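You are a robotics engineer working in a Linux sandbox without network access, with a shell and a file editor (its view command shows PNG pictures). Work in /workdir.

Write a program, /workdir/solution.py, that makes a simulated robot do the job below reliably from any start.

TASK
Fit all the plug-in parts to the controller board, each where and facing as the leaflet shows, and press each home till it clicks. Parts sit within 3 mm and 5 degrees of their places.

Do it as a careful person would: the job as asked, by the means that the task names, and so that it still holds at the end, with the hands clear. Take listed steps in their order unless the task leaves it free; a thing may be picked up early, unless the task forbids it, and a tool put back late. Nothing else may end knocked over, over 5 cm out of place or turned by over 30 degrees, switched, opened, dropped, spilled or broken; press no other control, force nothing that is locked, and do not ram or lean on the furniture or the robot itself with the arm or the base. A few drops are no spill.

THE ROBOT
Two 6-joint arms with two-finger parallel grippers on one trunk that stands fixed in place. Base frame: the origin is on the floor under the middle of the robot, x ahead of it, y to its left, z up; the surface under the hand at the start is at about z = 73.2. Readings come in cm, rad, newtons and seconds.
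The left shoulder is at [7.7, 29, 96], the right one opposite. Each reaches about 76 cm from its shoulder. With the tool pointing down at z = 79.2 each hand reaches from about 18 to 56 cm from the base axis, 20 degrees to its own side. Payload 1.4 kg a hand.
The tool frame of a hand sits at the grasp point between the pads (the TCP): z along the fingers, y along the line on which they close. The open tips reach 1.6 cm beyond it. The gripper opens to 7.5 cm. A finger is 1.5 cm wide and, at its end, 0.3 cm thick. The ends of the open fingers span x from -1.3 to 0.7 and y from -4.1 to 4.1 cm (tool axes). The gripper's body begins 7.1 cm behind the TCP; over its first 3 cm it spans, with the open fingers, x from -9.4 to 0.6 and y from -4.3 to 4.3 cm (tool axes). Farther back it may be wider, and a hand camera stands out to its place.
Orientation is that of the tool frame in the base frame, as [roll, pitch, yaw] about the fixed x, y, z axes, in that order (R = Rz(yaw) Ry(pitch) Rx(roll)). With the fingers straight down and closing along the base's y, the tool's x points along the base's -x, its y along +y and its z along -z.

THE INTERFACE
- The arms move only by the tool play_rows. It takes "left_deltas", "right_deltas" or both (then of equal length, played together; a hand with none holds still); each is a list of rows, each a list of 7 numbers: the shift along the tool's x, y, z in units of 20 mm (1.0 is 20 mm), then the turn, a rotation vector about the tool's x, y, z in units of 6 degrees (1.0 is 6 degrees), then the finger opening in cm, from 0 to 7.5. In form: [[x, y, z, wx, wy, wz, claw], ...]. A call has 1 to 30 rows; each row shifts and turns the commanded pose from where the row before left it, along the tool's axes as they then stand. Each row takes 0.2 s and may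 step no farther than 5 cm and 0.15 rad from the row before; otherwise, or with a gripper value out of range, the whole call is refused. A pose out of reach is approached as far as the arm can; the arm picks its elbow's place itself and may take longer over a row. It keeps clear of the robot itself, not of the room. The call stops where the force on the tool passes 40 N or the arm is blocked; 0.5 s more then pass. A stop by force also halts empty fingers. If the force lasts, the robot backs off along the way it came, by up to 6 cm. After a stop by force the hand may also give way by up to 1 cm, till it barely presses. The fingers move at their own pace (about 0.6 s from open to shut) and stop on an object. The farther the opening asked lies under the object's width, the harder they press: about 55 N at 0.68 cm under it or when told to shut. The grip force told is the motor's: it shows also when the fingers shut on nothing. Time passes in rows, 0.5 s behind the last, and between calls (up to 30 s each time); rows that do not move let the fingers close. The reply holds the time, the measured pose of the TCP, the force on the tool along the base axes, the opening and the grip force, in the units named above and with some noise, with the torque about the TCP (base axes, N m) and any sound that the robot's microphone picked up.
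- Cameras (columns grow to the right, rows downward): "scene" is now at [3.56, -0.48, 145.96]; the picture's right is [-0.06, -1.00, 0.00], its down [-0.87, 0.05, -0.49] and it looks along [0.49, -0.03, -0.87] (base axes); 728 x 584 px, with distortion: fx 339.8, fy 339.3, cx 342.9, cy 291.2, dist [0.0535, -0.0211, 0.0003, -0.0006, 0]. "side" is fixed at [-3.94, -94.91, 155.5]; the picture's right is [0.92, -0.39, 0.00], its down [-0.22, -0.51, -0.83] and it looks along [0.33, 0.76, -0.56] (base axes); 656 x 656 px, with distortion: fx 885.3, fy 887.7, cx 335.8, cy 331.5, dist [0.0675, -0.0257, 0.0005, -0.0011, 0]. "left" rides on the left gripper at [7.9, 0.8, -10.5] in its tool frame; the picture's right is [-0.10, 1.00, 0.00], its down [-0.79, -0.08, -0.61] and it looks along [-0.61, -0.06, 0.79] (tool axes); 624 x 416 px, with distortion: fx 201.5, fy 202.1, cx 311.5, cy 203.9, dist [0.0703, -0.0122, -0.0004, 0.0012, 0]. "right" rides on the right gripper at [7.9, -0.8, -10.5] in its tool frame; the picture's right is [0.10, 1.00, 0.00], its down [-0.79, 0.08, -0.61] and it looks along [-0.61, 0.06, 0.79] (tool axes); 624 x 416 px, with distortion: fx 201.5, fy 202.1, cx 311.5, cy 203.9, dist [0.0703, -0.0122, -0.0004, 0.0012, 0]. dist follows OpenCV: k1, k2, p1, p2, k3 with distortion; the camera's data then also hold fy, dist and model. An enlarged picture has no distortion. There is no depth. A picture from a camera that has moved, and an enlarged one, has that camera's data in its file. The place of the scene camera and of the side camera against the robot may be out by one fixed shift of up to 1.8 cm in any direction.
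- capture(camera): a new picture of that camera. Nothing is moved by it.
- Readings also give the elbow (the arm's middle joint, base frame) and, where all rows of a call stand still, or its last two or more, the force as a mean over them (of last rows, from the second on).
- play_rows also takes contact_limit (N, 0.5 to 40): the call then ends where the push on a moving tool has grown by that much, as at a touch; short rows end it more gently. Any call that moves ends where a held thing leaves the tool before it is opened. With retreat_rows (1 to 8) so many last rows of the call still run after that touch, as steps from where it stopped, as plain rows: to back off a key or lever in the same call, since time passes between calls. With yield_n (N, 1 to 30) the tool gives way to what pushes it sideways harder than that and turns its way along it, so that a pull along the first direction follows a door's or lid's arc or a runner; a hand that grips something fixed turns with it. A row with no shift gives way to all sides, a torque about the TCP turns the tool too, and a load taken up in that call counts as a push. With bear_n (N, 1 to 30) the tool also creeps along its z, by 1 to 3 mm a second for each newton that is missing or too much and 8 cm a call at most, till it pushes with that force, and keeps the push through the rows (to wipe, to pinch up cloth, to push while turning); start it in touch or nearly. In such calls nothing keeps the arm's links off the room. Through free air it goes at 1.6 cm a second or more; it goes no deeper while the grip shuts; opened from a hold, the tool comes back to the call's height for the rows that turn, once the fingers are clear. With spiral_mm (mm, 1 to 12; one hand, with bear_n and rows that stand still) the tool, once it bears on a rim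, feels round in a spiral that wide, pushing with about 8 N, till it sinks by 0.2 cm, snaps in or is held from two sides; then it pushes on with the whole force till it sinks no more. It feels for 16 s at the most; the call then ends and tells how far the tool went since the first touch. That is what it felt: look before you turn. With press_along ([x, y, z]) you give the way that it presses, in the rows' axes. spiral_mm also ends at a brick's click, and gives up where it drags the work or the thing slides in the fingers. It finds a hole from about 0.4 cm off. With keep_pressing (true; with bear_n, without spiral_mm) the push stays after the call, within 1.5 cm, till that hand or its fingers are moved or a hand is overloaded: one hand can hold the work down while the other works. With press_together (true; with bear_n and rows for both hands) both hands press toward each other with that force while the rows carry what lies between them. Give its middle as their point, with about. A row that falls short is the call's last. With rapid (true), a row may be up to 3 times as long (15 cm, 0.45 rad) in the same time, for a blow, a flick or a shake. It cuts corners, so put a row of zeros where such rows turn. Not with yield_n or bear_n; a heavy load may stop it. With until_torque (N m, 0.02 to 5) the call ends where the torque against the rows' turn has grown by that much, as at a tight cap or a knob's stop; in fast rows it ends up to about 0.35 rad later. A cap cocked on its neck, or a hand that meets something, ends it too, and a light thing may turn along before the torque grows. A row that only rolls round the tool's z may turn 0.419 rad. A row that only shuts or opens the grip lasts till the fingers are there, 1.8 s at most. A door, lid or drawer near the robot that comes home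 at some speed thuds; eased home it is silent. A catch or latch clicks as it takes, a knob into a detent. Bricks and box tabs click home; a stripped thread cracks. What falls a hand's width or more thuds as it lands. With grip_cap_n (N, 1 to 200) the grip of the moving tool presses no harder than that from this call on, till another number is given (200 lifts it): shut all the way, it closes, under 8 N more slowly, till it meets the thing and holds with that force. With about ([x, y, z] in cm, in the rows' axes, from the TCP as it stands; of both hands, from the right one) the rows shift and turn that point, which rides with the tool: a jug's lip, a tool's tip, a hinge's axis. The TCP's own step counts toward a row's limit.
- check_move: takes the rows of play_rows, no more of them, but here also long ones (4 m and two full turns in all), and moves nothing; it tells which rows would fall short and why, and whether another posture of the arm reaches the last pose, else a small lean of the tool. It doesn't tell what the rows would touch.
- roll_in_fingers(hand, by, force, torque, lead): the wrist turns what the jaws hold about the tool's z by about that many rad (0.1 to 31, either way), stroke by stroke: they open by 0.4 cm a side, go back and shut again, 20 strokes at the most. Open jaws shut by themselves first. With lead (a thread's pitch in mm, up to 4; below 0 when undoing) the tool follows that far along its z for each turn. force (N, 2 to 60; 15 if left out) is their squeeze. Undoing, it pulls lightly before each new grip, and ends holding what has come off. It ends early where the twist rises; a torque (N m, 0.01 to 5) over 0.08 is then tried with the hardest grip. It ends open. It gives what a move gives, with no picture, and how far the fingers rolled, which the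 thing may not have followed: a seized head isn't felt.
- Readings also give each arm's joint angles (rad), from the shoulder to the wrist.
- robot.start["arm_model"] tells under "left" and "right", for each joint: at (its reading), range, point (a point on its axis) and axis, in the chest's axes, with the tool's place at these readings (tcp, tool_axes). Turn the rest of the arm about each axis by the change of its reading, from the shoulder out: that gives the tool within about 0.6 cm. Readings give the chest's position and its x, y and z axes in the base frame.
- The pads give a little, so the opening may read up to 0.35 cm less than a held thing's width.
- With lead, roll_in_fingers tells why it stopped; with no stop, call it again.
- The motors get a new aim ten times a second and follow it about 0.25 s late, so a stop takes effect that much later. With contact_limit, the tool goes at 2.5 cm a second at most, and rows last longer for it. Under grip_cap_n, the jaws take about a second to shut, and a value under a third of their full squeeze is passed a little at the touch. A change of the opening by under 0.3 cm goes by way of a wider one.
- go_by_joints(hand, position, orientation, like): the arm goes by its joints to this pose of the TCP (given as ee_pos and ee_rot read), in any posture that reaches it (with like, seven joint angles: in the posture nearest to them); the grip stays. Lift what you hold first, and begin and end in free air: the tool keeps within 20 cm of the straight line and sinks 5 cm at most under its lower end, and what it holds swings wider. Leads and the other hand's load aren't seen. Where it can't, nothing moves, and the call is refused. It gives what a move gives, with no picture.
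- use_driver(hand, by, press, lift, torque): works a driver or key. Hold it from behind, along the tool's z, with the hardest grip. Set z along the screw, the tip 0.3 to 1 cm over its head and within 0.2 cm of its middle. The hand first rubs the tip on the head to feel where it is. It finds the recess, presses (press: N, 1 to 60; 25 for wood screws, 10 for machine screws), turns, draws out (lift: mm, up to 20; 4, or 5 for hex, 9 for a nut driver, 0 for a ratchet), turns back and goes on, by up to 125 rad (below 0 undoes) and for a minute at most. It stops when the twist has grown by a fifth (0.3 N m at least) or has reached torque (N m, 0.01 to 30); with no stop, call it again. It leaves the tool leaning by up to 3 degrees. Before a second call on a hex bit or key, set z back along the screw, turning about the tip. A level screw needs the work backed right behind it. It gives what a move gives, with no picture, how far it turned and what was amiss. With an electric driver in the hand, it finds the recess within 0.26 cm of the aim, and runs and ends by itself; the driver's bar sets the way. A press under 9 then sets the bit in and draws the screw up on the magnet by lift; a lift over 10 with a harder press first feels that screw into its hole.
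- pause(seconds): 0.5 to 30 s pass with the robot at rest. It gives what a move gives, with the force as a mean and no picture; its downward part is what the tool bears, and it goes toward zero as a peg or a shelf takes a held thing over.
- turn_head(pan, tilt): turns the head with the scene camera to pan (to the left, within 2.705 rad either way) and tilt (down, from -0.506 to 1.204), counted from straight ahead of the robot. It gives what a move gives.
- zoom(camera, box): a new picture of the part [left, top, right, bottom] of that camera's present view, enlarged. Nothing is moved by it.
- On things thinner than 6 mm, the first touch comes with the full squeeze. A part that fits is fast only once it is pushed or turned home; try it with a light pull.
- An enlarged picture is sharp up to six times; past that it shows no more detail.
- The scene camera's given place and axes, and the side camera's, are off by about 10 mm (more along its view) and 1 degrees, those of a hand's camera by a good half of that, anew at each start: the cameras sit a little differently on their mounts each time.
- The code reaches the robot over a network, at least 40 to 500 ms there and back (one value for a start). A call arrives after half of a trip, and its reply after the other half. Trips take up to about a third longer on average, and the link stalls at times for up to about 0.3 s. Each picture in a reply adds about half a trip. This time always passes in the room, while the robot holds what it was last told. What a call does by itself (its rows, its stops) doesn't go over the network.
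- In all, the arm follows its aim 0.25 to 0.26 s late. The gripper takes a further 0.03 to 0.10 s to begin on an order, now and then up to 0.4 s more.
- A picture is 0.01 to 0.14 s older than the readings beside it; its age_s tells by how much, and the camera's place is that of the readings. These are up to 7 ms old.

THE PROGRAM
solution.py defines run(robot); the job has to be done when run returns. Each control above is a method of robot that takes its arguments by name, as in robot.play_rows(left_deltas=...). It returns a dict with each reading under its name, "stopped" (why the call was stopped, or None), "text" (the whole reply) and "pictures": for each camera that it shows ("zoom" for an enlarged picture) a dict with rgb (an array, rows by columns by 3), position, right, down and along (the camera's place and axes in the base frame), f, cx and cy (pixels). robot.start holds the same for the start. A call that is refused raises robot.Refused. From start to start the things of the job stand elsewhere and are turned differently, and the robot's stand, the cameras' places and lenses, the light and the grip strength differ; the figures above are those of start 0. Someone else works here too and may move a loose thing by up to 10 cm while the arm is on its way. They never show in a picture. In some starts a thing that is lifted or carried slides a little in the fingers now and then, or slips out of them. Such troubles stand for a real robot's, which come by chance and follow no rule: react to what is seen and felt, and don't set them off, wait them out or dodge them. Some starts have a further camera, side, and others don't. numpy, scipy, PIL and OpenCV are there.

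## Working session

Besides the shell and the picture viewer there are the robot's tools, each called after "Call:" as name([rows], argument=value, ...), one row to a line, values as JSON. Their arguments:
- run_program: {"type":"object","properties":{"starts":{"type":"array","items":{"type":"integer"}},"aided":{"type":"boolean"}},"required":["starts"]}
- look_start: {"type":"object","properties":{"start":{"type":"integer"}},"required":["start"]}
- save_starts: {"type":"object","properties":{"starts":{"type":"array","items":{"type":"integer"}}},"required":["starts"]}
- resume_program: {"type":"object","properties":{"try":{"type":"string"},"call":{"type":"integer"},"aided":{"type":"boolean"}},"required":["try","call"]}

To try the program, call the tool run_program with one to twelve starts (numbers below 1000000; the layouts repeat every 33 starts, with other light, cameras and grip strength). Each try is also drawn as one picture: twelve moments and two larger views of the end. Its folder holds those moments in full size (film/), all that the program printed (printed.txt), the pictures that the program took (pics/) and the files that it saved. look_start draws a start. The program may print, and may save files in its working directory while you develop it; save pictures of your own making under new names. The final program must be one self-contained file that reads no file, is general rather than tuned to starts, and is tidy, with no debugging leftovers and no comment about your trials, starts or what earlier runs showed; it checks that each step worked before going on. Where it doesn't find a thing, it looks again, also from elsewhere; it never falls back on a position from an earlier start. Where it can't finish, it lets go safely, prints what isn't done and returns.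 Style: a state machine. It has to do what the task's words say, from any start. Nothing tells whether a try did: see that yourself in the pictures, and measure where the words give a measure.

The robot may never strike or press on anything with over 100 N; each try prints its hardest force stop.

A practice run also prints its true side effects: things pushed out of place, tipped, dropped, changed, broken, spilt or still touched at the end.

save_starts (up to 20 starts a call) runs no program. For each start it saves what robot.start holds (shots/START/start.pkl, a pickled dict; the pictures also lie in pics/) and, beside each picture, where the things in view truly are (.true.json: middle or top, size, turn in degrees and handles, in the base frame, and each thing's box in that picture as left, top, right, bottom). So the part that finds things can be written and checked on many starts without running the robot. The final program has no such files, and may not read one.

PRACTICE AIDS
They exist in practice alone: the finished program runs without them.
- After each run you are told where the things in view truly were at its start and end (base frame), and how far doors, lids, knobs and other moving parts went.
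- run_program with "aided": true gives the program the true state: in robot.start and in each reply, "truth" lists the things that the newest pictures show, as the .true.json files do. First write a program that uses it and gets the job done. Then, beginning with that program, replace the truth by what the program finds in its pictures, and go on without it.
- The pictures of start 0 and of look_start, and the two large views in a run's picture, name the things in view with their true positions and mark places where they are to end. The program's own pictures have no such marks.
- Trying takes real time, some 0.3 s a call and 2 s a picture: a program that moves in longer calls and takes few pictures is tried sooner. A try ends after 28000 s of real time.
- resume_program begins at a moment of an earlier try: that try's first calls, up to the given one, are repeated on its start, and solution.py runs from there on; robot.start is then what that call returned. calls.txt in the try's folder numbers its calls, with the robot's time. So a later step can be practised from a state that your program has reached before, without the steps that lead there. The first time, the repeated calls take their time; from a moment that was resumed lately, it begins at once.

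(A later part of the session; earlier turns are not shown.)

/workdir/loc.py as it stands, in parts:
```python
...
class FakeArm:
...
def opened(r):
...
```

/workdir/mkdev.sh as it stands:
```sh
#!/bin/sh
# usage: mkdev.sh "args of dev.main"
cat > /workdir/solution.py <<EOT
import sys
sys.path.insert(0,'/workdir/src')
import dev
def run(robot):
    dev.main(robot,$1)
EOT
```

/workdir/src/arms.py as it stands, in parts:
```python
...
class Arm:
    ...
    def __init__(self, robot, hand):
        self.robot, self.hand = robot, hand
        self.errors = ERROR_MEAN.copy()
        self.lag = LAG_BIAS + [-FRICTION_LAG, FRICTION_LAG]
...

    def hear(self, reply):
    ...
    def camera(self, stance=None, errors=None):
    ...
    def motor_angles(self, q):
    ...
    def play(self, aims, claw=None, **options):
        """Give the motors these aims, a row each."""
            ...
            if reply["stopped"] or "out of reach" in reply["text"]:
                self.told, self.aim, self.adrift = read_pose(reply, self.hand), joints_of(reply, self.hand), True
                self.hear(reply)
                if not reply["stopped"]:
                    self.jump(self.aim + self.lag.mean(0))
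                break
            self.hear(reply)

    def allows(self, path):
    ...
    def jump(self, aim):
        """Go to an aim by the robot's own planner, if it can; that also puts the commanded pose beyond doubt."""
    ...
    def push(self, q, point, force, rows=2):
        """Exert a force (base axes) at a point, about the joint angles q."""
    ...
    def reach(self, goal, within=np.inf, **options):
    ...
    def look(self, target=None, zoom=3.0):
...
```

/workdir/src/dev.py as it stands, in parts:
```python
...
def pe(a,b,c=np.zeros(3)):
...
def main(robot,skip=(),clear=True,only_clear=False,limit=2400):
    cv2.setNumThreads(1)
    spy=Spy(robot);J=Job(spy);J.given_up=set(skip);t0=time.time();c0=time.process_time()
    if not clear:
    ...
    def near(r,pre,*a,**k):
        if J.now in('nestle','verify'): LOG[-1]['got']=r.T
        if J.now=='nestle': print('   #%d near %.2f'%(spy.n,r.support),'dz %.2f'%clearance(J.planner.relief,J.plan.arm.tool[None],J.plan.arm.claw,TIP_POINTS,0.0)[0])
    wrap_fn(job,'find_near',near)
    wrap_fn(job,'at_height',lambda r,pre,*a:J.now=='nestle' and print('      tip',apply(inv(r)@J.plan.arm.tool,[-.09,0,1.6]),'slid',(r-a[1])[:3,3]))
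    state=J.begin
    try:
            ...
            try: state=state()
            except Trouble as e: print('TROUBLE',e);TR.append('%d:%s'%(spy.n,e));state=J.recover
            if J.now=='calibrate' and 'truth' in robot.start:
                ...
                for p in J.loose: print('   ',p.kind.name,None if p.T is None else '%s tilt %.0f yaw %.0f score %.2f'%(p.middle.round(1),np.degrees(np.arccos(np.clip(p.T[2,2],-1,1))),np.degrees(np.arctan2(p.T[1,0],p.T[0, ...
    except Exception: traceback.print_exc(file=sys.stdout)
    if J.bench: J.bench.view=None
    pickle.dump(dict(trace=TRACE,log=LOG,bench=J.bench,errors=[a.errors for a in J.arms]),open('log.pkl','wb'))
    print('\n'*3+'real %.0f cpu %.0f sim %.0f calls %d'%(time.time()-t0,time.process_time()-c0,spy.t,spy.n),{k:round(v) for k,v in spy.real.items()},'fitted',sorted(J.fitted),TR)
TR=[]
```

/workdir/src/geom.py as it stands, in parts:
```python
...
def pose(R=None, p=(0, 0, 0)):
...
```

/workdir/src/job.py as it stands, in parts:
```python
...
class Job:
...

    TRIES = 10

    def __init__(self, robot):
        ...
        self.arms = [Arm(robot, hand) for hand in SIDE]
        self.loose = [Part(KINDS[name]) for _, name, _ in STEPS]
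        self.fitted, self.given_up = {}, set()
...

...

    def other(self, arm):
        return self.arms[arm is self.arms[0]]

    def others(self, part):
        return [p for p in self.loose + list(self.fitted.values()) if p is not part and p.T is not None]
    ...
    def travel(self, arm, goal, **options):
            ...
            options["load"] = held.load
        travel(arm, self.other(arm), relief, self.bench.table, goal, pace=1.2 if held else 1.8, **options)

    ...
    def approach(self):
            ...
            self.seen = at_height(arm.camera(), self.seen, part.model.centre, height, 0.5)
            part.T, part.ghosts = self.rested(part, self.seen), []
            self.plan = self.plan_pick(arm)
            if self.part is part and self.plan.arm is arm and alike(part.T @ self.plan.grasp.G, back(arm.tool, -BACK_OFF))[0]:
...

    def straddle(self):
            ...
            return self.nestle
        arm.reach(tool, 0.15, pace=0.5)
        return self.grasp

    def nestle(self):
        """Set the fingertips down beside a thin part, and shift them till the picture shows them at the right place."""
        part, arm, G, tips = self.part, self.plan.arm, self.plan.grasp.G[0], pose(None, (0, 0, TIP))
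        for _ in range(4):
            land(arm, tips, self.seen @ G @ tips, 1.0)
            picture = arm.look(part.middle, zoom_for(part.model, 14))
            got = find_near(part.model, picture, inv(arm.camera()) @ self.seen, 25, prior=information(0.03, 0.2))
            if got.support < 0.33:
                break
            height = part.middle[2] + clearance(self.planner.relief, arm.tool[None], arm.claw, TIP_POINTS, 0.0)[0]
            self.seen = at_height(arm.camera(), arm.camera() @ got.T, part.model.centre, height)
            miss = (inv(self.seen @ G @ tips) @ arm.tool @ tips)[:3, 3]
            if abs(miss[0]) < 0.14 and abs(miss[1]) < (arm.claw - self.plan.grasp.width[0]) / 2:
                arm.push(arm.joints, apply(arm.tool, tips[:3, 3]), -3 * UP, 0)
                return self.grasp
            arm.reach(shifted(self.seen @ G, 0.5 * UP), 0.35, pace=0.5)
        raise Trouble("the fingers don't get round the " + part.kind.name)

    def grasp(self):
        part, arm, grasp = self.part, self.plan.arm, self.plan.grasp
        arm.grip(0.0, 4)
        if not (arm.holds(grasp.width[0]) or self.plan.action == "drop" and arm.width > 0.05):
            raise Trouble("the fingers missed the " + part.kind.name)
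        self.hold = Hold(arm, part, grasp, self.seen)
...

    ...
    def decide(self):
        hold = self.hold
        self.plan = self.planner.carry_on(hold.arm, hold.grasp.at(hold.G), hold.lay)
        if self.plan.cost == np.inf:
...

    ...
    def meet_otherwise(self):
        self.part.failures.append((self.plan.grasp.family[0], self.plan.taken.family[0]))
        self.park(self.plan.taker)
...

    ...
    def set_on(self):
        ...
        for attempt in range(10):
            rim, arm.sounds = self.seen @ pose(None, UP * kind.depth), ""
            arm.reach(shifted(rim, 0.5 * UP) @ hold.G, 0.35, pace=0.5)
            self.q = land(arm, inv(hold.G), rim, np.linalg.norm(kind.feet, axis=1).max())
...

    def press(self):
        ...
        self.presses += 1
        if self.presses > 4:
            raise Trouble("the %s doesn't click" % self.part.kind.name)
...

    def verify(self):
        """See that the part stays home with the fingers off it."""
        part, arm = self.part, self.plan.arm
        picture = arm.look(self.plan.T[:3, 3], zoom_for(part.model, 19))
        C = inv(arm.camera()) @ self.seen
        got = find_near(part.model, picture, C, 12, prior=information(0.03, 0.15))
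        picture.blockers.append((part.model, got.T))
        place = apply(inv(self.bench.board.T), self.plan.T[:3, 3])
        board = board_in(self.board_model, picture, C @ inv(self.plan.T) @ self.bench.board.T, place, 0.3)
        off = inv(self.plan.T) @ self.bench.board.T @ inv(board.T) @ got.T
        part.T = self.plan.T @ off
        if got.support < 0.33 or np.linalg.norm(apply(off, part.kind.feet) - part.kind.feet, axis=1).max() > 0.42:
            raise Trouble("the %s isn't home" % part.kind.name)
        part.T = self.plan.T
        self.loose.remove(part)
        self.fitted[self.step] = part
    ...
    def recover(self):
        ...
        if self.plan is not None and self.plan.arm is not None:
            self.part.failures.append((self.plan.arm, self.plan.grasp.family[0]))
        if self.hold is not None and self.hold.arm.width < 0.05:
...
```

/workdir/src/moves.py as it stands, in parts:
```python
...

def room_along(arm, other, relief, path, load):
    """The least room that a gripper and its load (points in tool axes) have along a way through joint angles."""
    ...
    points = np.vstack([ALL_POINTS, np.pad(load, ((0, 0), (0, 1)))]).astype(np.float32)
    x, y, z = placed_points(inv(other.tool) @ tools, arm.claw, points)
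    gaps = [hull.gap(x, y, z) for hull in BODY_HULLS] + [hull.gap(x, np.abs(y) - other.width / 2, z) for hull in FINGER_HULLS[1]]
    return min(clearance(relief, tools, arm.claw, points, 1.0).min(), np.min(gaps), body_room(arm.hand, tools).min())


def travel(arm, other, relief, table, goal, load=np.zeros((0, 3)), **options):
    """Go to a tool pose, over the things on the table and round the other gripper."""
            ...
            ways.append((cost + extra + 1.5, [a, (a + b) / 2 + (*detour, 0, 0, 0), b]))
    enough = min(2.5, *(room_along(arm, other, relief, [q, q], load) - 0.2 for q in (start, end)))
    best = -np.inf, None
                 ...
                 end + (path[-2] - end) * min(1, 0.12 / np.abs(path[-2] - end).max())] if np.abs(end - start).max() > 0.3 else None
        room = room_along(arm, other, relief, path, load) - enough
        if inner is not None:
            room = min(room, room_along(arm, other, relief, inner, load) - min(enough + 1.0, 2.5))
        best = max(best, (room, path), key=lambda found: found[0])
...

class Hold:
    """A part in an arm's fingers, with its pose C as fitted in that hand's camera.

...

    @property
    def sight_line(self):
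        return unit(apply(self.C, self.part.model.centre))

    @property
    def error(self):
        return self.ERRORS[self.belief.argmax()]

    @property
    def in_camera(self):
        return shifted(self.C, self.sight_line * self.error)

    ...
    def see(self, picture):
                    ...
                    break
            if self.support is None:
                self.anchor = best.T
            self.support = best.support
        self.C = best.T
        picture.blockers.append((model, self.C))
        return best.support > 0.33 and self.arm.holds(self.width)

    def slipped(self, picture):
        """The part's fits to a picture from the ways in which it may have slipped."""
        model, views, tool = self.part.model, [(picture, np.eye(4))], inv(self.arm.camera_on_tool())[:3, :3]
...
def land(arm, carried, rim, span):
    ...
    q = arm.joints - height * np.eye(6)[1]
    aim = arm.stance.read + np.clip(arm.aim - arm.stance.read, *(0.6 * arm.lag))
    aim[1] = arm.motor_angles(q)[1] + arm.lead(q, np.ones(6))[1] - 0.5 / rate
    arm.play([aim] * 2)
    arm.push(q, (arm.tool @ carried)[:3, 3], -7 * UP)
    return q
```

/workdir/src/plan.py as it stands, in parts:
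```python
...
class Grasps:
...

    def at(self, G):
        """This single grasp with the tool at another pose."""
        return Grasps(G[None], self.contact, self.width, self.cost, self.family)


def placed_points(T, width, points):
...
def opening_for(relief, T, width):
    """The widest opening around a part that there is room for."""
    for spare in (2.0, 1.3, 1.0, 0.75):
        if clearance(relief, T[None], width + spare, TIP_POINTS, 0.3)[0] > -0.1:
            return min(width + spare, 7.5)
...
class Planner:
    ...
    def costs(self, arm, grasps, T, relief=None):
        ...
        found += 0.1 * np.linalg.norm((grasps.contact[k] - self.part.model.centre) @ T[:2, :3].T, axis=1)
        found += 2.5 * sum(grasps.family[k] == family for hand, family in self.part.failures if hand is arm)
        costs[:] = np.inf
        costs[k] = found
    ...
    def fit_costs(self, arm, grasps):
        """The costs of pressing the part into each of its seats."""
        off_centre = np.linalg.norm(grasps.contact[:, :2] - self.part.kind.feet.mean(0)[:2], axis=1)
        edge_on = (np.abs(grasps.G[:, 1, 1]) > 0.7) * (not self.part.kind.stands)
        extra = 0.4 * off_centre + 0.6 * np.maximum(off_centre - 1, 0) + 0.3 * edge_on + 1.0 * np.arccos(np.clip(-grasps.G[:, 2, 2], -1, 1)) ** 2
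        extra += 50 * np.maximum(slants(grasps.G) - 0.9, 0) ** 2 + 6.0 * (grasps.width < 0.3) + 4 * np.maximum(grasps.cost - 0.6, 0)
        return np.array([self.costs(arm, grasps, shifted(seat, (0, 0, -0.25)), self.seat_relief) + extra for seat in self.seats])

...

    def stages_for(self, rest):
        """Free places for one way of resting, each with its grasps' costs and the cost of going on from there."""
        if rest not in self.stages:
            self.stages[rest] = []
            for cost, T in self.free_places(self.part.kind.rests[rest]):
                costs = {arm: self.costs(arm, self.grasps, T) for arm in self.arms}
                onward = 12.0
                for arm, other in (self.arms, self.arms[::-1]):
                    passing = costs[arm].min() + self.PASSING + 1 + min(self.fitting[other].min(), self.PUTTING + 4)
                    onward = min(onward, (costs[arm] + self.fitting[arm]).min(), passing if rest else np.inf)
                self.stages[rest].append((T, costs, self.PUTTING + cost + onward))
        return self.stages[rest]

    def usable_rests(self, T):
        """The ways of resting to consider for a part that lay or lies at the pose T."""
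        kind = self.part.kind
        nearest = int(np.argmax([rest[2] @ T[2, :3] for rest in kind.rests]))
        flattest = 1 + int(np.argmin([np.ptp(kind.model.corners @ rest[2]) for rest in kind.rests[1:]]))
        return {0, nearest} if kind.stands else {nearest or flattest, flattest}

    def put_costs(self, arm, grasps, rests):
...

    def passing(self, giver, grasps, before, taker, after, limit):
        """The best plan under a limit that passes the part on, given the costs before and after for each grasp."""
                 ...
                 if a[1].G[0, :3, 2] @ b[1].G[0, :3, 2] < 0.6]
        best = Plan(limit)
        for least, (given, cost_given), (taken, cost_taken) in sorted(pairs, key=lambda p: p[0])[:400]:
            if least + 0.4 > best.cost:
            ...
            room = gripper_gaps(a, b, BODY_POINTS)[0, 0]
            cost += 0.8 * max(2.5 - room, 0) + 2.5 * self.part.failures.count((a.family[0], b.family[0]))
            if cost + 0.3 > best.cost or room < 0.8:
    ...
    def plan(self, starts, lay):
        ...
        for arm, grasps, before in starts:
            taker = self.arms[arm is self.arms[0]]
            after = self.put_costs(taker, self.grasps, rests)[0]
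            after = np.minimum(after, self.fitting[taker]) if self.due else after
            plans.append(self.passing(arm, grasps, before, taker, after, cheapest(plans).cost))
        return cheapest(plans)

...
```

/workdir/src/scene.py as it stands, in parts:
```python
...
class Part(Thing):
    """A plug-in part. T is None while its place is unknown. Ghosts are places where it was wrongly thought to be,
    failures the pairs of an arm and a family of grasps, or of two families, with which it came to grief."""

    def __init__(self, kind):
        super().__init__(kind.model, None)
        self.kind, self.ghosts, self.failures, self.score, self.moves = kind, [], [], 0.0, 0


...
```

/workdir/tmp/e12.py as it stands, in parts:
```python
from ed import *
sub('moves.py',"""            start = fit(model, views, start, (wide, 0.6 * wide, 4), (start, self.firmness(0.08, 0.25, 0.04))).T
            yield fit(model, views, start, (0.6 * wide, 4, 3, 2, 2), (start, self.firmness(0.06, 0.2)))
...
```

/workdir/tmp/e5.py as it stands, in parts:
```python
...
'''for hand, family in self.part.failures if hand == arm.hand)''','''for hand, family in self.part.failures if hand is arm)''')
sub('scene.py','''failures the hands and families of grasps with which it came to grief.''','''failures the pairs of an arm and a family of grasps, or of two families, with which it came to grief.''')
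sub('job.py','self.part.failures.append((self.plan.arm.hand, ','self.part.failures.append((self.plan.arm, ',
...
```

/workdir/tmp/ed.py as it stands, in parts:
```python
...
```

```bash
cd /workdir/tmp && cat > e40.py <<'EOF'
from ed import *
sub('arms.py','''        self.robot, self.hand = robot, hand
        self.errors''','''        self.robot, self.hand, self.partner = robot, hand, None
        self.errors''',
'''                self.told, self.aim, self.adrift = read_pose(reply, self.hand), joints_of(reply, self.hand), True
                self.hear(reply)
                if not reply["stopped"]:
                    self.jump(self.aim + self.lag.mean(0))
                break
            self.hear(reply)
''','''                self.halted(reply)
                if reply["stopped"]:
                    self.partner.halted(reply)
                else:
                    self.jump(self.aim + self.lag.mean(0))
                break
            self.hear(reply)

    def halted(self, reply):
        """Take in that the robot has set the commanded pose to the measured one."""
        self.told, self.aim, self.adrift = read_pose(reply, self.hand), joints_of(reply, self.hand), True
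        self.hear(reply)
''')
sub('scene.py','''Ghosts are places where it was wrongly thought to be,
    failures the pairs of an arm and a family of grasps, or of two families, with which it came to grief."""''','''Ghosts are places where it was wrongly thought to be.
    A failed grasp is an arm and a family of grasps, a failed pass two families."""''',
'''        self.kind, self.ghosts, self.failures, self.score, self.moves = kind, [], [], 0.0, 0
''','''        self.kind, self.score, self.moves = kind, 0.0, 0
        self.ghosts, self.failed_grasps, self.failed_passes = [], [], []
''')
sub('plan.py','''    def at(self, G):
        """This single grasp with the tool at another pose."""
        return Grasps(G[None], self.contact, self.width, self.cost, self.family)

''','',
'''    for spare in (2.0, 1.3, 1.0, 0.75):
        if clearance(relief, T[None], width + spare, TIP_POINTS, 0.3)[0] > -0.1:''',
'''    for spare, margin in ((2.0, 0.8), (1.3, 0.5), (1.0, 0.3), (0.75, 0.3)):
        if clearance(relief, T[None], width + spare, TIP_POINTS, margin)[0] > -0.1:''',
'''        found += 2.5 * sum(grasps.family[k] == family for hand, family in self.part.failures if hand is arm)
''','''        for hand, family in self.part.failed_grasps:
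            found += (1.0 if hand is arm else 0.4) * (1.5 * (grasps.family[k] == family) + (grasps.family[k] // 48 == family // 48))
''',
'''self.part.failures.count(''','''self.part.failed_passes.count(''',
'''        off_centre = np.linalg.norm(grasps.contact[:, :2] - self.part.kind.feet.mean(0)[:2], axis=1)
''','''        feet, contact = self.part.kind.feet[:, :2], grasps.contact[:, :2]
        off_centre = np.linalg.norm(contact - feet.mean(0), axis=1)
        overhang = np.linalg.norm(contact - np.clip(contact, feet.min(0), feet.max(0)), axis=1)
''',
'''        extra = 0.4 * off_centre + 0.6 * np.maximum(off_centre - 1, 0) + 0.3 * edge_on + 1.0 * np.arccos(np.clip(-grasps.G[:, 2, 2], -1, 1)) ** 2
        extra += 50 * np.maximum(slants(grasps.G) - 0.9, 0) ** 2 + 6.0 * (grasps.width < 0.3) + 4 * np.maximum(grasps.cost - 0.6, 0)
''','''        extra = 0.4 * off_centre + 0.6 * np.maximum(off_centre - 1, 0) + 8 * overhang + 0.3 * edge_on
        extra += np.arccos(np.clip(-grasps.G[:, 2, 2], -1, 1)) ** 2 + 50 * np.maximum(slants(grasps.G) - 0.9, 0) ** 2
        extra += 6.0 * (grasps.width < 0.3) + 4 * np.maximum(grasps.cost - 0.6, 0)
''')
between('plan.py','    def stages_for(self, rest):','    def usable_rests','''    def stages_for(self, rest):
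        """Free places for one way of resting, each with its grasps' costs and the cost of going on from there."""
        if rest not in self.stages:
            places = self.free_places(self.part.kind.rests[rest])
            costs = {arm: np.array([self.costs(arm, self.grasps, T) for _, T in places]).reshape(-1, len(self.grasps))
                     for arm in self.arms}
            onward = np.full(len(places), 12.0)
            for arm in self.arms if places else ():
                onward = np.minimum(onward, (costs[arm] + self.fitting[arm]).min(1))
            for arm in self.arms if places and rest else ():
                onward = np.minimum(onward, costs[arm].min(1) + self.PASSING + self.PUTTING + 5)
                plan = self.passing(arm, self.grasps, costs[arm].min(0), self.fitting[arm.partner], onward.min() + 1)
                if plan.arm:
                    before = np.array([self.costs(arm, plan.grasp, T)[0] for _, T in places])
                    onward = np.minimum(onward, plan.cost + before - before.min())
            self.stages[rest] = [(T, {arm: costs[arm][k] for arm in self.arms}, self.PUTTING + cost + onward[k])
                                 for k, (cost, T) in enumerate(places)]
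        return self.stages[rest]

''')
sub('plan.py','def passing(self, giver, grasps, before, taker, after, limit):','def passing(self, giver, grasps, before, after, limit):',
'''        best = Plan(limit)
''','''        best, taker = Plan(limit), giver.partner
''',
'''            taker = self.arms[arm is self.arms[0]]
            after = self.put_costs(taker, self.grasps, rests)[0]
            after = np.minimum(after, self.fitting[taker]) if self.due else after
            plans.append(self.passing(arm, grasps, before, taker, after, cheapest(plans).cost))
''','''            after = self.put_costs(arm.partner, self.grasps, rests)[0]
            after = np.minimum(after, self.fitting[arm.partner]) if self.due else after
            plans.append(self.passing(arm, grasps, before, after, cheapest(plans).cost))
''')
sub('moves.py','def room_along(arm, other, relief, path, load):','def room_along(arm, relief, path, load):',
'''    x, y, z = placed_points(inv(other.tool) @ tools, arm.claw, points)
    gaps = [hull.gap(x, y, z) for hull in BODY_HULLS] + [hull.gap(x, np.abs(y) - other.width / 2, z) for hull in FINGER_HULLS[1]]
''','''    x, y, z = placed_points(inv(arm.partner.tool) @ tools, arm.claw, points)
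    beside = np.abs(y) - arm.partner.width / 2
    gaps = [hull.gap(x, y, z) for hull in BODY_HULLS] + [hull.gap(x, beside, z) for hull in FINGER_HULLS[1]]
''','def travel(arm, other, relief,','def travel(arm, relief,','room_along(arm, other, relief, [q, q]','room_along(arm, relief, [q, q]',
'room_along(arm, other, relief, path, load) - enough','room_along(arm, relief, path, load) - enough','room_along(arm, other, relief, inner','room_along(arm, relief, inner',
'''class Hold:
''','''def colour_lead(picture, model, C, other):
    """By how much area (cm2) a picture's colours agree better with a model at the pose C than at another one."""
    corners = picture.project(np.vstack([apply(C, model.outline), apply(other, model.outline)]))
    uv = grid(corners.min(0), corners.max(0), 0.05 * picture.f / C[2, 3])
    rays, rgb = picture.rays(uv).reshape(-1, 3), picture.sample(uv).reshape(-1, 3)
    depths, boxes, _ = np.stack([model.cast(C, rays), model.cast(other, rays)], 1)
    materials = model.material[boxes.astype(int)]
    k = np.flatnonzero((boxes >= 0).all(0) & (materials[0] != materials[1]) & picture.inside(uv).ravel())
    k = k[~picture.hidden(rays[k] * depths.max(0)[k, None])]
    return 0.05 ** 2 * (likeness(colour_misfit(rgb[k], materials[:, k])).sum(1) @ (1, -1))


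def turned_round(kind, picture, C):
    """A part's fit when turned half round its upright, if the picture speaks for that rather than for the pose C."""
    def fitted(T):
        return fit(kind.model, [(picture, np.eye(4))], T, (5, 3, 2, 2), (T, information(0.03, 0.2)))

    if kind.reversible:
        return None
    kept = fitted(C)
    pivots = {spans[0] + spans[1] for spans, _ in kind.grips}
    other = max((fitted(kept.T @ pose(rz(math.pi), (x, 0, 0))) for x in pivots), key=lambda got: got.support)
    lead = ((kept.support - 0.35) * kept.count - (other.support - 0.35) * other.count) / max(kept.count, other.count, 1)
    if not kind.drab:
        lead += 0.25 * np.clip(colour_lead(picture, kind.model, kept.T, other.T), -1, 1)
    return other if lead < -0.08 and other.support > 0.5 else None


class Hold:
''',
'''    @property
    def load(self):
''','''    @property
    def present_grasp(self):
        """The grasp as it has turned out; it counts as poorer if the part has turned in the fingers."""
        G, meant, known = self.G, self.grasp, grasps_of(self.part.kind)
        nearest = np.argmax((known.G[:, :3, :3] * G[:3, :3]).sum((1, 2)))
        cost = meant.cost + 2 * max(angle_between(G, meant.G[0]) - 0.2, 0)
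        return Grasps(G[None], meant.contact, meant.width, cost, known.family[[nearest]])

    @property
    def load(self):
''',
'''            if self.support is None:
                self.anchor = best.T
            self.support = best.support
''','''            if self.support is None:
                self.anchor = best.T
            other = turned_round(self.part.kind, picture, best.T)
            if other is not None:
                F, grasp = inv(other.T) @ best.T, self.grasp
                self.grasp = Grasps(F @ grasp.G, apply(F, grasp.contact), grasp.width, grasp.cost, grasp.family)
                best, self.anchor, self.belief, self.lay = other, other.T, self.UNTOUCHED, self.lay @ inv(F)
            self.support = best.support
''',
'''    aim = arm.stance.read + np.clip(arm.aim - arm.stance.read, *(0.6 * arm.lag))
    aim[1] = arm.motor_angles(q)[1] + arm.lead(q, np.ones(6))[1] - 0.5 / rate
    arm.play([aim] * 2)
''','''    aims = np.tile(arm.stance.read + np.clip(arm.aim - arm.stance.read, *(0.6 * arm.lag)), (4, 1))
    aims[:, 1] = arm.motor_angles(q)[1] + arm.lead(q, np.ones(6))[1] + np.linspace(height, -0.5 / rate, 5)[1:]
    arm.play(aims)
''')
s=open('/workdir/src/job.py').read()
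s=s.replace('self.other(arm)','arm.partner').replace('travel(arm, arm.partner, relief','travel(arm, relief').replace('hold.grasp.at(hold.G)','hold.present_grasp')
open('/workdir/src/job.py','w').write(s)
sub('job.py','''    def other(self, arm):
        return self.arms[arm is self.arms[0]]

''','',
'''        self.loose = [Part''','''        self.arms[0].partner, self.arms[1].partner = self.arms[::-1]
        self.loose = [Part''','TRIES = 10','TRIES = 14',
'self.part.failures.append((self.plan.grasp.family','self.part.failed_passes.append((self.plan.grasp.family',
'self.part.failures.append((self.plan.arm','self.part.failed_grasps.append((self.plan.arm',
'''            part.T, part.ghosts = self.rested(part, self.seen), []
''','''            drift = (apply(self.seen, part.model.centre) - part.middle) * (1, 1, 0)
            unmoved = np.linalg.norm(drift) < 1.0 and angle_between(self.seen, part.T) < 0.3
            part.T, part.ghosts = self.rested(part, shifted(self.seen, -drift * unmoved)), []
''',
'''        arm.reach(tool, 0.15, pace=0.5)
        return self.grasp
''','''        arm.reach(tool, 0.15, pace=0.5)
        if (inv(arm.tool) @ tool)[2, 3] > depth + 0.25:
            raise Trouble("the fingers don't get round the " + self.part.kind.name)
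        return self.grasp
''',
'''        if self.presses > 4:''','''        if self.presses > 2:''',
'''            rim, arm.sounds = self.seen @ pose(None, UP * kind.depth), ""
''','''            if angle_between(hold.G, self.plan.grasp.G[0]) > 0.2:
                self.tries[self.step] += 1
                return self.decide
            rim, arm.sounds = self.seen @ pose(None, UP * kind.depth), ""
''')
between('job.py','    def nestle(self):','    def grasp(self):','''    def nestle(self):
        """Set the fingertips down beside a thin part, and shift them till the picture shows them at the right place."""
        part, arm, grasp, tips = self.part, self.plan.arm, self.plan.grasp, pose(None, (0, 0, TIP))
        centre, tolerances = part.model.centre, (0.3, 0.3, 0.4) if self.plan.action in ("put", "drop") else (0.14, 0.14, 0.2, 0.3, 0.4)
        for attempt, tolerance in enumerate(tolerances):
            if attempt:
                arm.reach(shifted(self.seen @ grasp.G[0], 0.5 * UP), 0.35, pace=0.5)
            land(arm, tips, self.seen @ grasp.G[0] @ tips, 1.0)
            drift = (apply(self.seen, centre) - part.middle) * (1, 1, 0)
            picture, V = arm.look(apply(self.seen, centre), zoom_for(part.model, 14)), inv(arm.camera())
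            picture.blockers += [(thing.model, V @ shifted(thing.T, drift)) for thing in [self.bench.board] + self.others(part)]
            got = find_near(part.model, picture, V @ self.seen, 25, prior=information(0.03, 0.2))
            if got.support < 0.33:
                break
            gap = clearance(self.planner.relief, shifted(arm.tool, -drift)[None], arm.claw, TIP_POINTS, 0.0)[0]
            self.seen = at_height(arm.camera(), arm.camera() @ got.T, centre, part.middle[2] + gap * (gap < 0.3))
            miss = (inv(self.seen @ grasp.G[0] @ tips) @ arm.tool @ tips)[:3, 3]
            if gap < 0.3 and abs(miss[0]) < tolerance and abs(miss[1]) < (arm.claw - grasp.width[0]) / 2:
                break
        arm.push(arm.joints, apply(arm.tool, tips[:3, 3]), -3 * UP, 0)
        return self.grasp

''')
between('job.py','    def verify(self):','        part.T = self.plan.T\n        self.loose','''    def verify(self):
        """See that the part stays home, facing as it should, with the fingers off it."""
        part, arm, seat = self.part, self.plan.arm, inv(self.bench.board.T) @ self.plan.T
        picture = arm.look(self.seen[:3, 3], zoom_for(part.model, 19))
        C, fingers = inv(arm.camera()) @ self.seen, picture.blockers
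        picture.blockers = fingers + [(part.model, C)]
        board = board_in(self.board_model, picture, C @ inv(seat), seat[:3, 3], 0.4).T
        picture.blockers = fingers + [(self.board_model, board)]
        got = find_near(part.model, picture, board @ seat, 8, prior=information(0.03, 0.15))
        got = turned_round(part.kind, picture, got.T) or got
        off = inv(board @ seat) @ got.T
        part.T = self.plan.T @ off
        if got.support < 0.33 or np.linalg.norm(apply(off, part.kind.feet) - part.kind.feet, axis=1).max() > 0.42:
            raise Trouble("the %s isn't home" % part.kind.name)
''')
sub('dev.py',"    wrap_fn(job,'find_near',near)\n","""    wrap_fn(job,'find_near',near)
    for mod in (job,moves): wrap_fn(mod,'turned_round',lambda r,pre,*a:r is not None and print('   #%d TURNED ROUND %.2f'%(spy.n,r.support)))
""","""        if J.now=='nestle': print('   #%d near""","""        if J.now=='verify': print('   #%d home %.2f'%(spy.n,r.support),pe(r.T,a[2]))
        if J.now=='nestle': print('   #%d near""")
EOF
python e40.py && cd .. && cat tmp/p3.py tmp/p6.py && grep -n "other\b" src/job.py src/moves.py | head
```

```text
"""planner on truth poses (upright parts only)"""
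import sys;sys.path.insert(0,'/workdir/tmp')
from p1 import *
import copy
np.set_printoptions(precision=1,suppress=True)
p,cam,b0=bench_of(27)
def layout(s):
    tr=truth(s);card=[t for t in tr if t['name']=='memory card'][0]['centre']
    d=np.array([card[0]-7.3,card[1]-29.0,75.26])-b0.board.T[:3,3]
    b=copy.copy(b0);mv=lambda t:Thing(t.model,shifted(t.T,d),t.rough)
    b.board=mv(b0.board);b.foams=[mv(t) for t in b0.foams];b.others=[mv(t) for t in b0.others if t.model.high[0]<15]+[Thing(Model([box(0,.4,42.4,1.4,0,29,'white')]),pose(rz(np.radians(t['yaw'])),(*t['centre'][:2],73.2))@pose(rx(-.32),(0,-9.65,0)),True) for t in tr if 'leaflet' in t['name']];b.things=[b.board]+b.foams+b.others
    b.relief=Relief(np.full(Relief.SHAPE,b.table,np.float32)).with_things(b.things)
    parts=[Part(KINDS[k]) for _,k,_ in STEPS];tt=[t for t in tr if t['name']!='controller board leaflet']
    for q,t in zip(parts,tt):
        q.tilt=t['tilt'];R=rz(np.radians(t['yaw']))@rx(np.radians(t['tilt']));q.T=pose(R,np.array(t['centre'])-R@q.model.centre)
    return b,parts
if __name__=='__main__':
  for s in (map(int,sys.argv[1:]) if sys.argv[1:] else range(33)):
    b,parts=layout(s);out=[]
    def seats(i):
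        S=b.board.T@pose(None,STEPS[i][2]);return [S]+[S@pose(rz(np.pi))]*parts[i].kind.reversible
    for q in parts:
        c=apply(inv(b.board.T)@q.T,q.model.corners)
        if ((np.abs(c[:,0])<9.3)&(np.abs(c[:,1])<6.4)).any(): q.T=None
    for i,q in enumerate(parts):
        if q.T is not None:
            pl=Planner(arms,b,q,[o for o in parts if o is not q and o.T is not None],seats(i),True);P=pl.pick_up()
            if P.cost>9:
                S=pl.snatch() if P.cost==np.inf else None
                out.append('%s(t%d %s y%.0f) %.0f%s'%(STEPS[i][0],q.tilt,q.middle[:2].round(),np.degrees(np.arctan2(q.T[1,0],q.T[0,0])),P.cost,'' if S is None else ' snatch %.0f'%S.cost+('' if S.arm is None else ' z%s w%.1f'%((q.T@S.grasp.G[0])[:3,2],S.grasp.width[0]))))
        q.T=seats(i)[0]
    print(s,b.board.T[:2,3].round(),*out,flush=True)
"""every kind in every rest in the open"""
import sys;sys.path.insert(0,'/workdir/tmp')
from p3 import *
b,parts=layout(int(sys.argv[1]))
for i in map(int,sys.argv[2:]):
    q=parts[i];others=[]
    for j in range(i): parts[j].T=b.board.T@pose(None,STEPS[j][2]);others.append(parts[j])
    S=b.board.T@pose(None,STEPS[i][2])
    for r,R in enumerate(q.kind.rests):
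      for yaw in (0.5,):
        R=rz(yaw)@R;q.T=pose(R,np.array([30,-8,73.2-((q.model.corners-q.model.centre)@R[2]).min()])-R@q.model.centre)
        t0=time.time();pl=Planner(arms,b,q,others,[S]+[S@pose(rz(np.pi))]*q.kind.reversible,True);P=pl.pick_up()
        print(STEPS[i][0],r,'up',R[2],'%.1fs'%(time.time()-t0),ps(P))
src/job.py:370:        """Hold the part out and bring the other hand before it."""
src/moves.py:20:    """Which of some tool poses a hand reaches from another one by a small move."""
src/moves.py:40:    """Go to a tool pose, over the things on the table and round the other gripper."""
src/moves.py:116:def colour_lead(picture, model, C, other):
src/moves.py:117:    """By how much area (cm2) a picture's colours agree better with a model at the pose C than at another one."""
src/moves.py:118:    corners = picture.project(np.vstack([apply(C, model.outline), apply(other, model.outline)]))
src/moves.py:121:    depths, boxes, _ = np.stack([model.cast(C, rays), model.cast(other, rays)], 1)
src/moves.py:137:    other = max((fitted(kept.T @ pose(rz(math.pi), (x, 0, 0))) for x in pivots), key=lambda got: got.support)
src/moves.py:138:    lead = ((kept.support - 0.35) * kept.count - (other.support - 0.35) * other.count) / max(kept.count, other.count, 1)
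src/moves.py:140:        lead += 0.25 * np.clip(colour_lead(picture, kind.model, kept.T, other.T), -1, 1)
```

```bash
cd /workdir && cat >> tmp/p1.py <<'EOF'
arms[0].partner,arms[1].partner=arms[::-1]
EOF
python tmp/p6.py 27 0 4 5 6 7 9 10 12 2>&1 | cut -c1-190
cat > tmp/f6.py <<'EOF'
"""turned_round on logged pictures, both from the logged pose and from the flipped one"""
import sys;sys.path.insert(0,'/workdir')
from loc import *
for r in sys.argv[1:]:
    run,L,log=opened(r);tot=0;bad=[];miss=[]
    for n,e in log.items():
        if not e['kind'] or KINDS[e['kind']].reversible: continue
        C=e.get('C2') if e['state'] in('inspect','align') else e.get('got') if e['state']=='verify' else None
        if C is None: continue
        k=KINDS[e['kind']];p=FakeArm(run,e).look();tot+=1
        if e['state']=='verify': p.blockers.append((board_with([STEPS[i] for i in e['fitted']]),e['board']))
        if turned_round(k,p,C): bad.append((n,e['state'][:3],k.name))
        elif not turned_round(k,p,C@pose(rz(math.pi),(0.3*('driver' in k.name),0,0))): miss.append((n,e['state'][:3],k.name))
    print(r,tot,'flips',bad,'would miss',miss)
EOF
python tmp/f6.py 033_start37 033_start46 033_start42
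```

```text
X 0 up [0. 0. 1.] 0.6s 2.5 l y-15+ tip[0.3, 0.0, 1.4] c0.25 fit
X 1 up [-1.  0. -0.] 1.3s 7.0 r y-90+ tip[0.6, 0.0, 1.8] c0.23 put [32. -4.] z-0.0
X 2 up [ 1.   0.  -0.3] 1.6s 4.9 r y+105+ tip[-0.5, 0.0, 0.6] c0.51 pass > x+15- tip[0.1, 0.2, 1.7] c0.38 gap 0.61 3.8 [37. -1.] z0.7
X 3 up [-0.  -1.  -0.2] 1.7s 4.8 r x+105- tip[0.0, 0.2, 0.2] c0.54 pass > x+15- tip[0.1, 0.5, 1.7] c0.47 gap 0.69 3.6 [37. -1.] z0.4
X 4 up [-0.   1.  -0.2] 1.6s 4.7 r x-120+ tip[0.0, -0.1, 0.6] c0.48 pass > x+15- tip[0.1, -0.3, 1.7] c0.42 gap 0.73 4.7 [37. -1.] z0.6
X 5 up [ 0.  0. -1.] 3.1s 5.2 r x+165- tip[0.0, 0.5, 0.9] c0.49 pass > y-15+ tip[0.1, 0.0, 1.7] c0.40 gap 0.70 4.0 [37. -1.] z0.1
CPU 0 up [0. 0. 1.] 0.4s 1.2 l y+0+ tip[-0.3, 0.0, 1.1] c0.28 fit
CPU 1 up [ 0.  0. -1.] 2.7s 5.2 r x+165- tip[0.0, 0.5, 1.3] c0.74 pass > y-15+ tip[0.2, 0.0, 1.2] c0.38 gap 1.36 3.3 [37. -1.] z0.1
CPU 2 up [ 0.   1.  -0.3] 1.1s 5.1 r x-105- tip[0.0, -0.2, 1.5] c0.89 pass > y-15+ tip[0.2, 0.0, 1.2] c0.38 gap 1.09 2.6 [32. -0.] z0.7
CPU 3 up [ 0.  -1.  -0.3] 0.9s 4.9 r x+120- tip[0.0, 0.0, 1.4] c0.93 pass > y-15+ tip[0.2, 0.0, 1.2] c0.38 gap 1.09 2.6 [37. -1.] z0.5
CPU 4 up [1.  0.  0.3] 1.1s 4.8 r y+75+ tip[0.8, 0.0, 0.3] c0.45 pass > y-15+ tip[-0.6, 0.0, 1.2] c0.37 gap 0.75 3.1 [31. -0.] z0.9
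CPU 5 up [-1.   0.   0.3] 0.9s 5.2 l y-75- tip[-0.8, 0.0, 0.3] c0.45 pass > y+15- tip[-0.2, 0.0, 1.4] c0.57 gap 0.69 2.3 [37.  0.] z0.9
HEAT 0 up [0. 0. 1.] 0.3s 0.8 r x+15- tip[0.0, -0.0, 2.2] c0.16 fit
HEAT 1 up [-1.  0.  0.] 1.4s 4.2 l y-90- tip[0.6, 0.0, 1.1] c0.24 pass > x+15- tip[0.0, 0.3, 2.5] c0.21 gap 0.83 4.3 [38.  1.] z0.8
HEAT 2 up [1. 0. 0.] 1.4s 4.3 l y+90+ tip[-0.6, 0.0, 1.1] c0.24 pass > x+15- tip[0.0, 0.3, 2.5] c0.21 gap 0.83 4.3 [32.  1.] z0.8
HEAT 3 up [ 0. -1.  0.] 1.2s 4.2 r x+105- tip[0.0, 0.1, 1.0] c0.26 pass > x+15- tip[0.0, 0.3, 2.5] c0.21 gap 0.71 3.6 [36. -1.] z0.4
HEAT 4 up [0. 1. 0.] 1.3s 4.3 l x-90- tip[0.0, -0.2, 1.1] c0.24 pass > x+15- tip[0.0, 0.3, 2.5] c0.21 gap 0.70 3.5 [38.  1.] z0.7
HEAT 5 up [ 0.  0. -1.] 5.3s 4.6 r x+165- tip[0.0, 0.5, 1.8] c0.16 pass > y-15+ tip[-0.0, 0.0, 2.5] c0.21 gap 0.71 4.2 [37. -2.] z0.1
CARD 0 up [0. 0. 1.] 0.3s 3.2 r x+0- tip[0.0, -0.0, 1.8] c0.83 fit
CARD 1 up [0. 1. 0.] 0.5s 7.2 l x-90- tip[0.0, -0.1, 0.3] c1.30 pass > x+15- tip[0.0, 0.3, 2.0] c0.89 gap 0.99 3.7 [38.  1.] z0.7
CARD 2 up [ 0. -1.  0.] 0.8s 7.7 l x+90+ tip[0.0, 0.1, 0.3] c1.30 pass > x+0- tip[0.0, -0.0, 1.8] c0.83 gap 0.96 3.3 [38.  1.] z0.4
CARD 3 up [-1.  0.  0.] 0.9s 6.1 l y-75- tip[0.0, 0.0, -0.3] c0.42 pass > x+0- tip[0.0, -0.0, 1.8] c0.83 gap 0.89 4.0 [32.  0.] z0.9
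CARD 4 up [1. 0. 0.] 0.9s 6.0 l y+90+ tip[-0.2, 0.0, 0.3] c0.22 pass > x+0- tip[0.0, -0.0, 1.8] c0.83 gap 0.92 4.7 [38.  1.] z0.6
CARD 5 up [ 0.  0. -1.] 1.7s 6.3 l y-165+ tip[0.6, 0.0, 1.2] c0.16 pass > x+0- tip[0.0, -0.0, 1.8] c0.83 gap 0.74 4.4 [31.  2.] z0.1
POWER 0 up [0. 0. 1.] 0.4s 0.8 l y+0+ tip[-0.1, 0.0, 1.0] c0.17 fit
POWER 1 up [ 0. -1.  0.] 2.0s 5.3 r x+90+ tip[0.0, 0.6, 0.6] c0.49 pass > y-15+ tip[0.3, 0.0, 1.7] c0.57 gap 0.52 4.1 [37. -1.] z0.8
POWER 2 up [0. 1. 0.] 2.0s 5.4 r x-90- tip[0.0, -0.6, 0.8] c0.31 pass > y+0+ tip[-0.1, 0.0, 1.5] c0.39 gap 0.35 4.0 [31. -0.] z0.8
POWER 3 up [ 0.  0. -1.] 7.0s 5.5 r y-165+ tip[1.5, 0.0, 1.4] c0.57 pass > y-15+ tip[-0.7, 0.0, 1.5] c0.45 gap 0.71 4.1 [37. -1.] z0.0
POWER 4 up [0.  0.8 0.6] 1.2s 4.8 r x-45+ tip[0.0, -0.2, 0.4] c0.16 put [32.  5.] z1.0
POWER 5 up [-1.  0.  0.] 1.6s 5.1 l y-90- tip[-0.3, 0.0, 1.1] c0.42 pass > y+15- tip[1.0, 0.0, 1.2] c0.44 gap 0.61 3.3 [37.  0.] z0.8
POWER 6 up [1. 0. 0.] 1.8s 5.0 r y+90+ tip[0.5, 0.0, 1.1] c0.63 pass > y+0+ tip[-1.5, 0.0, 1.0] c0.46 gap 0.72 3.3 [37. -1.] z0.7
FAN 0 up [0. 0. 1.] 0.3s 0.9 r x+15- tip[0.0, -0.0, 1.2] c0.22 fit
FAN 1 up [1. 0. 0.] 1.8s 5.8 l y+90+ tip[-0.5, 0.0, 0.6] c0.65 pass > x+15- tip[0.0, 0.2, 1.7] c0.60 gap 0.41 4.1 [32.  0.] z0.8
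FAN 2 up [-1.  0.  0.] 1.7s 5.7 l y-90- tip[0.5, 0.0, 0.6] c0.65 pass > x+15- tip[0.0, 0.2, 1.7] c0.60 gap 0.41 4.1 [37.  0.] z0.8
FAN 3 up [ 0. -1.  0.] 2.0s 5.9 r x+105- tip[0.0, -0.4, 1.2] c0.78 pass > x+15- tip[0.0, 0.8, 1.2] c0.40 gap 0.50 1.9 [37. -1.] z0.4
FAN 4 up [0. 1. 0.] 1.9s 5.8 r x-120+ tip[0.0, -0.3, 0.5] c0.89 pass > x+15- tip[0.0, -0.0, 1.7] c0.57 gap 0.60 4.6 [37. -1.] z0.6
FAN 5 up [ 0.  0. -1.] 6.3s 6.0 r x+150+ tip[0.0, 0.3, 1.0] c0.85 pass > y+0+ tip[-0.1, 0.0, 1.5] c0.48 gap 0.60 3.4 [37. -1.] z0.2
FAN 6 up [0.  0.8 0.6] 1.0s 4.8 r x-45+ tip[0.0, -0.2, 0.4] c0.16 put [32.  5.] z1.0
10 A 0 up [0. 0. 1.] 0.3s 1.1 r y+0+ tip[-0.1, 0.0, 0.9] c0.18 fit
10 A 1 up [0. 1. 0.] 0.8s 6.7 r x-90- tip[0.0, -0.2, 0.7] c1.09 pass > y+15- tip[0.0, 0.0, 1.6] c0.57 gap 0.36 3.8 [37. -0.] z0.9
10 A 2 up [ 0. -1.  0.] 1.2s 6.8 l x+90+ tip[0.0, 0.2, 0.7] c1.09 pass > y+15- tip[0.0, 0.0, 1.6] c0.57 gap 0.36 3.8 [37.  1.] z0.7
10 A 3 up [ 0.  0. -1.] 4.6s 6.0 l y-165+ tip[1.4, 0.0, 1.3] c0.57 pass > y-15+ tip[-0.7, 0.0, 1.3] c0.49 gap 0.62 4.0 [37.  1.] z0.1
10 A 4 up [-1.  0.  0.] 1.6s 5.5 l y-90+ tip[-0.4, 0.0, 1.2] c0.43 pass > y+0+ tip[0.8, 0.0, 1.2] c0.52 gap 0.67 2.2 [31.  1.] z0.6
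10 A 5 up [1. 0. 0.] 1.4s 5.1 l y+105- tip[0.4, 0.0, 1.0] c0.45 pass > y-15+ tip[-1.0, 0.0, 1.1] c0.46 gap 0.72 2.4 [37.  1.] z0.8
posts 0 up [0. 0. 1.] 0.7s 4.1 r y+15+ tip[1.3, 0.0, 3.3] c0.19 fit
posts 1 up [ 0.  0. -1.] 1.3s 7.0 l y+180- tip[-1.6, 0.0, 4.0] c0.20 pass > y+15+ tip[1.3, 0.0, 3.7] c0.44 gap 1.25 4.5 [31.  2.] z-0.1
posts 2 up [0.  0.9 0.5] 1.9s 7.8 r z+180+ tip[-0.8, 0.6, 3.4] c0.16 pass > y+30+ tip[1.2, 0.0, 3.6] c0.22 gap 0.92 2.7 [31. -1.] z0.7
posts 3 up [ 0.  -0.9  0.5] 2.0s 7.8 r z+0+ tip[0.8, -0.6, 3.4] c0.16 pass > y-30- tip[-1.2, 0.0, 3.6] c0.22 gap 0.92 2.7 [31. -1.] z0.8
posts 4 up [ 0.   1.  -0.2] 2.0s 6.7 l z+165+ tip[-4.3, 0.8, 3.4] c0.19 pass > y+15- tip[1.5, 0.0, 3.5] c0.34 gap 2.30 2.4 [39. -0.] z0.5
posts 5 up [ 0.  -1.  -0.2] 1.8s 6.7 l z-15+ tip[4.3, -0.8, 3.4] c0.19 pass > y-15+ tip[-1.5, 0.0, 3.5] c0.34 gap 2.30 2.4 [39. -0.] z0.4
posts 6 up [0. 1. 0.] 2.3s 6.7 l z-165- tip[-1.5, 0.8, 3.4] c0.16 pass > y+15+ tip[1.3, 0.0, 3.7] c0.44 gap 0.76 2.5 [38.  1.] z0.5
posts 7 up [ 0. -1.  0.] 2.4s 6.7 l z+15- tip[1.5, -0.8, 3.4] c0.16 pass > y-15- tip[-1.3, 0.0, 3.7] c0.44 gap 0.76 2.5 [38.  1.] z0.7
posts 8 up [-1.  0.  0.] 2.0s 6.3 l y-90+ tip[-3.2, 0.0, 3.9] c0.24 pass > y+15- tip[1.5, 0.0, 3.5] c0.34 gap 3.19 3.0 [37.  1.] z0.8
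posts 9 up [1. 0. 0.] 1.8s 6.2 l y+90- tip[3.2, 0.0, 3.9] c0.24 pass > y-15+ tip[-1.5, 0.0, 3.5] c0.34 gap 3.19 3.0 [37.  1.] z0.8
033_start37 37 flips [] would miss []
033_start46 42 flips [(377, 'ins', 'orange plug'), (379, 'ali', 'orange plug')] would miss []
033_start42 35 flips [] would miss [(84, 'ins', 'blue driver'), (119, 'ver', 'blue driver'), (450, 'ali', 'processor'), (503, 'ver', 'processor'), (686, 'ali', 'card')]
```

```bash
cd /workdir/tmp && cat > e41.py <<'EOF'
from ed import *
sub('moves.py','other.support > 0.5 else None','other.support > 0.4 else None')
sub('dev.py',"    cv2.setNumThreads(1)\n","    cv2.setNumThreads(1);out=sys.stdout;sys.stdout=open('dev.txt','w',buffering=1)\n",
"""    print('\\n'*3+'real %.0f cpu %.0f sim %.0f calls %d'%(time.time()-t0,time.process_time()-c0,spy.t,spy.n),{k:round(v) for k,v in spy.real.items()},'fitted',sorted(J.fitted),TR)""",
"""    import resource
    msg='real %.0f cpu %.0f sim %.0f calls %d mem %d fitted %d %s'%(time.time()-t0,time.process_time()-c0,spy.t,spy.n,resource.getrusage(0).ru_maxrss/1000,len(J.fitted),TR)
    print(msg);sys.stdout=out;print(msg[:500])""",
"    except Exception: traceback.print_exc(file=sys.stdout)","    except Exception as e: traceback.print_exc(file=sys.stdout);TR.insert(0,'CRASH %r'%e)",
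"TR.append('%d:%s'%(spy.n,e))","TR.append('%d:%s'%(spy.n,str(e).replace('the ','')))")
EOF
python e41.py && cd .. && cat > lg.sh <<'EOF'
#!/bin/sh
# lg.sh RUN from to
f=$(ls /workdir/runs/$1*/dev.txt 2>/dev/null || ls /workdir/runs/$1*/printed.txt)
awk -v a=${2:-0} -v b=${3:-99999} '/^\[[0-9]+ t/{n=substr($1,2)+0} n>=a&&n<=b' $f | sed "s/,* *\"[a-z]* joints allow a turn about the tool's z of\": \[[^]]*\]//; s/out of reach, approached as far as the arm can//" | grep -v 'extra {}' | grep -v ' choose' | cut -c1-${4:-170}
EOF
cat > ls.sh <<'EOF'
#!/bin/sh
# short log
/workdir/lg.sh $1 $2 $3 | grep -v 'creep\|reach \| board \|push\|check every\|HEARD snap\|\] lift\|\] grasp\|\] decide\|\] inspect\|\] find_parts\|\] look_around\|\] recover\|\] straddle\|\] hand_over\|\] set_on\|\] verify' | sed 's/  */ /g; s/ r[0-9]*\]/]/'
EOF
chmod +x ls.sh; ./mkdev.sh "limit=3000"; free -m
```

```text
               total        used        free      shared  buff/cache   available
Mem:            3984         345        3463          13         403        3639
Swap:              0           0           0
```

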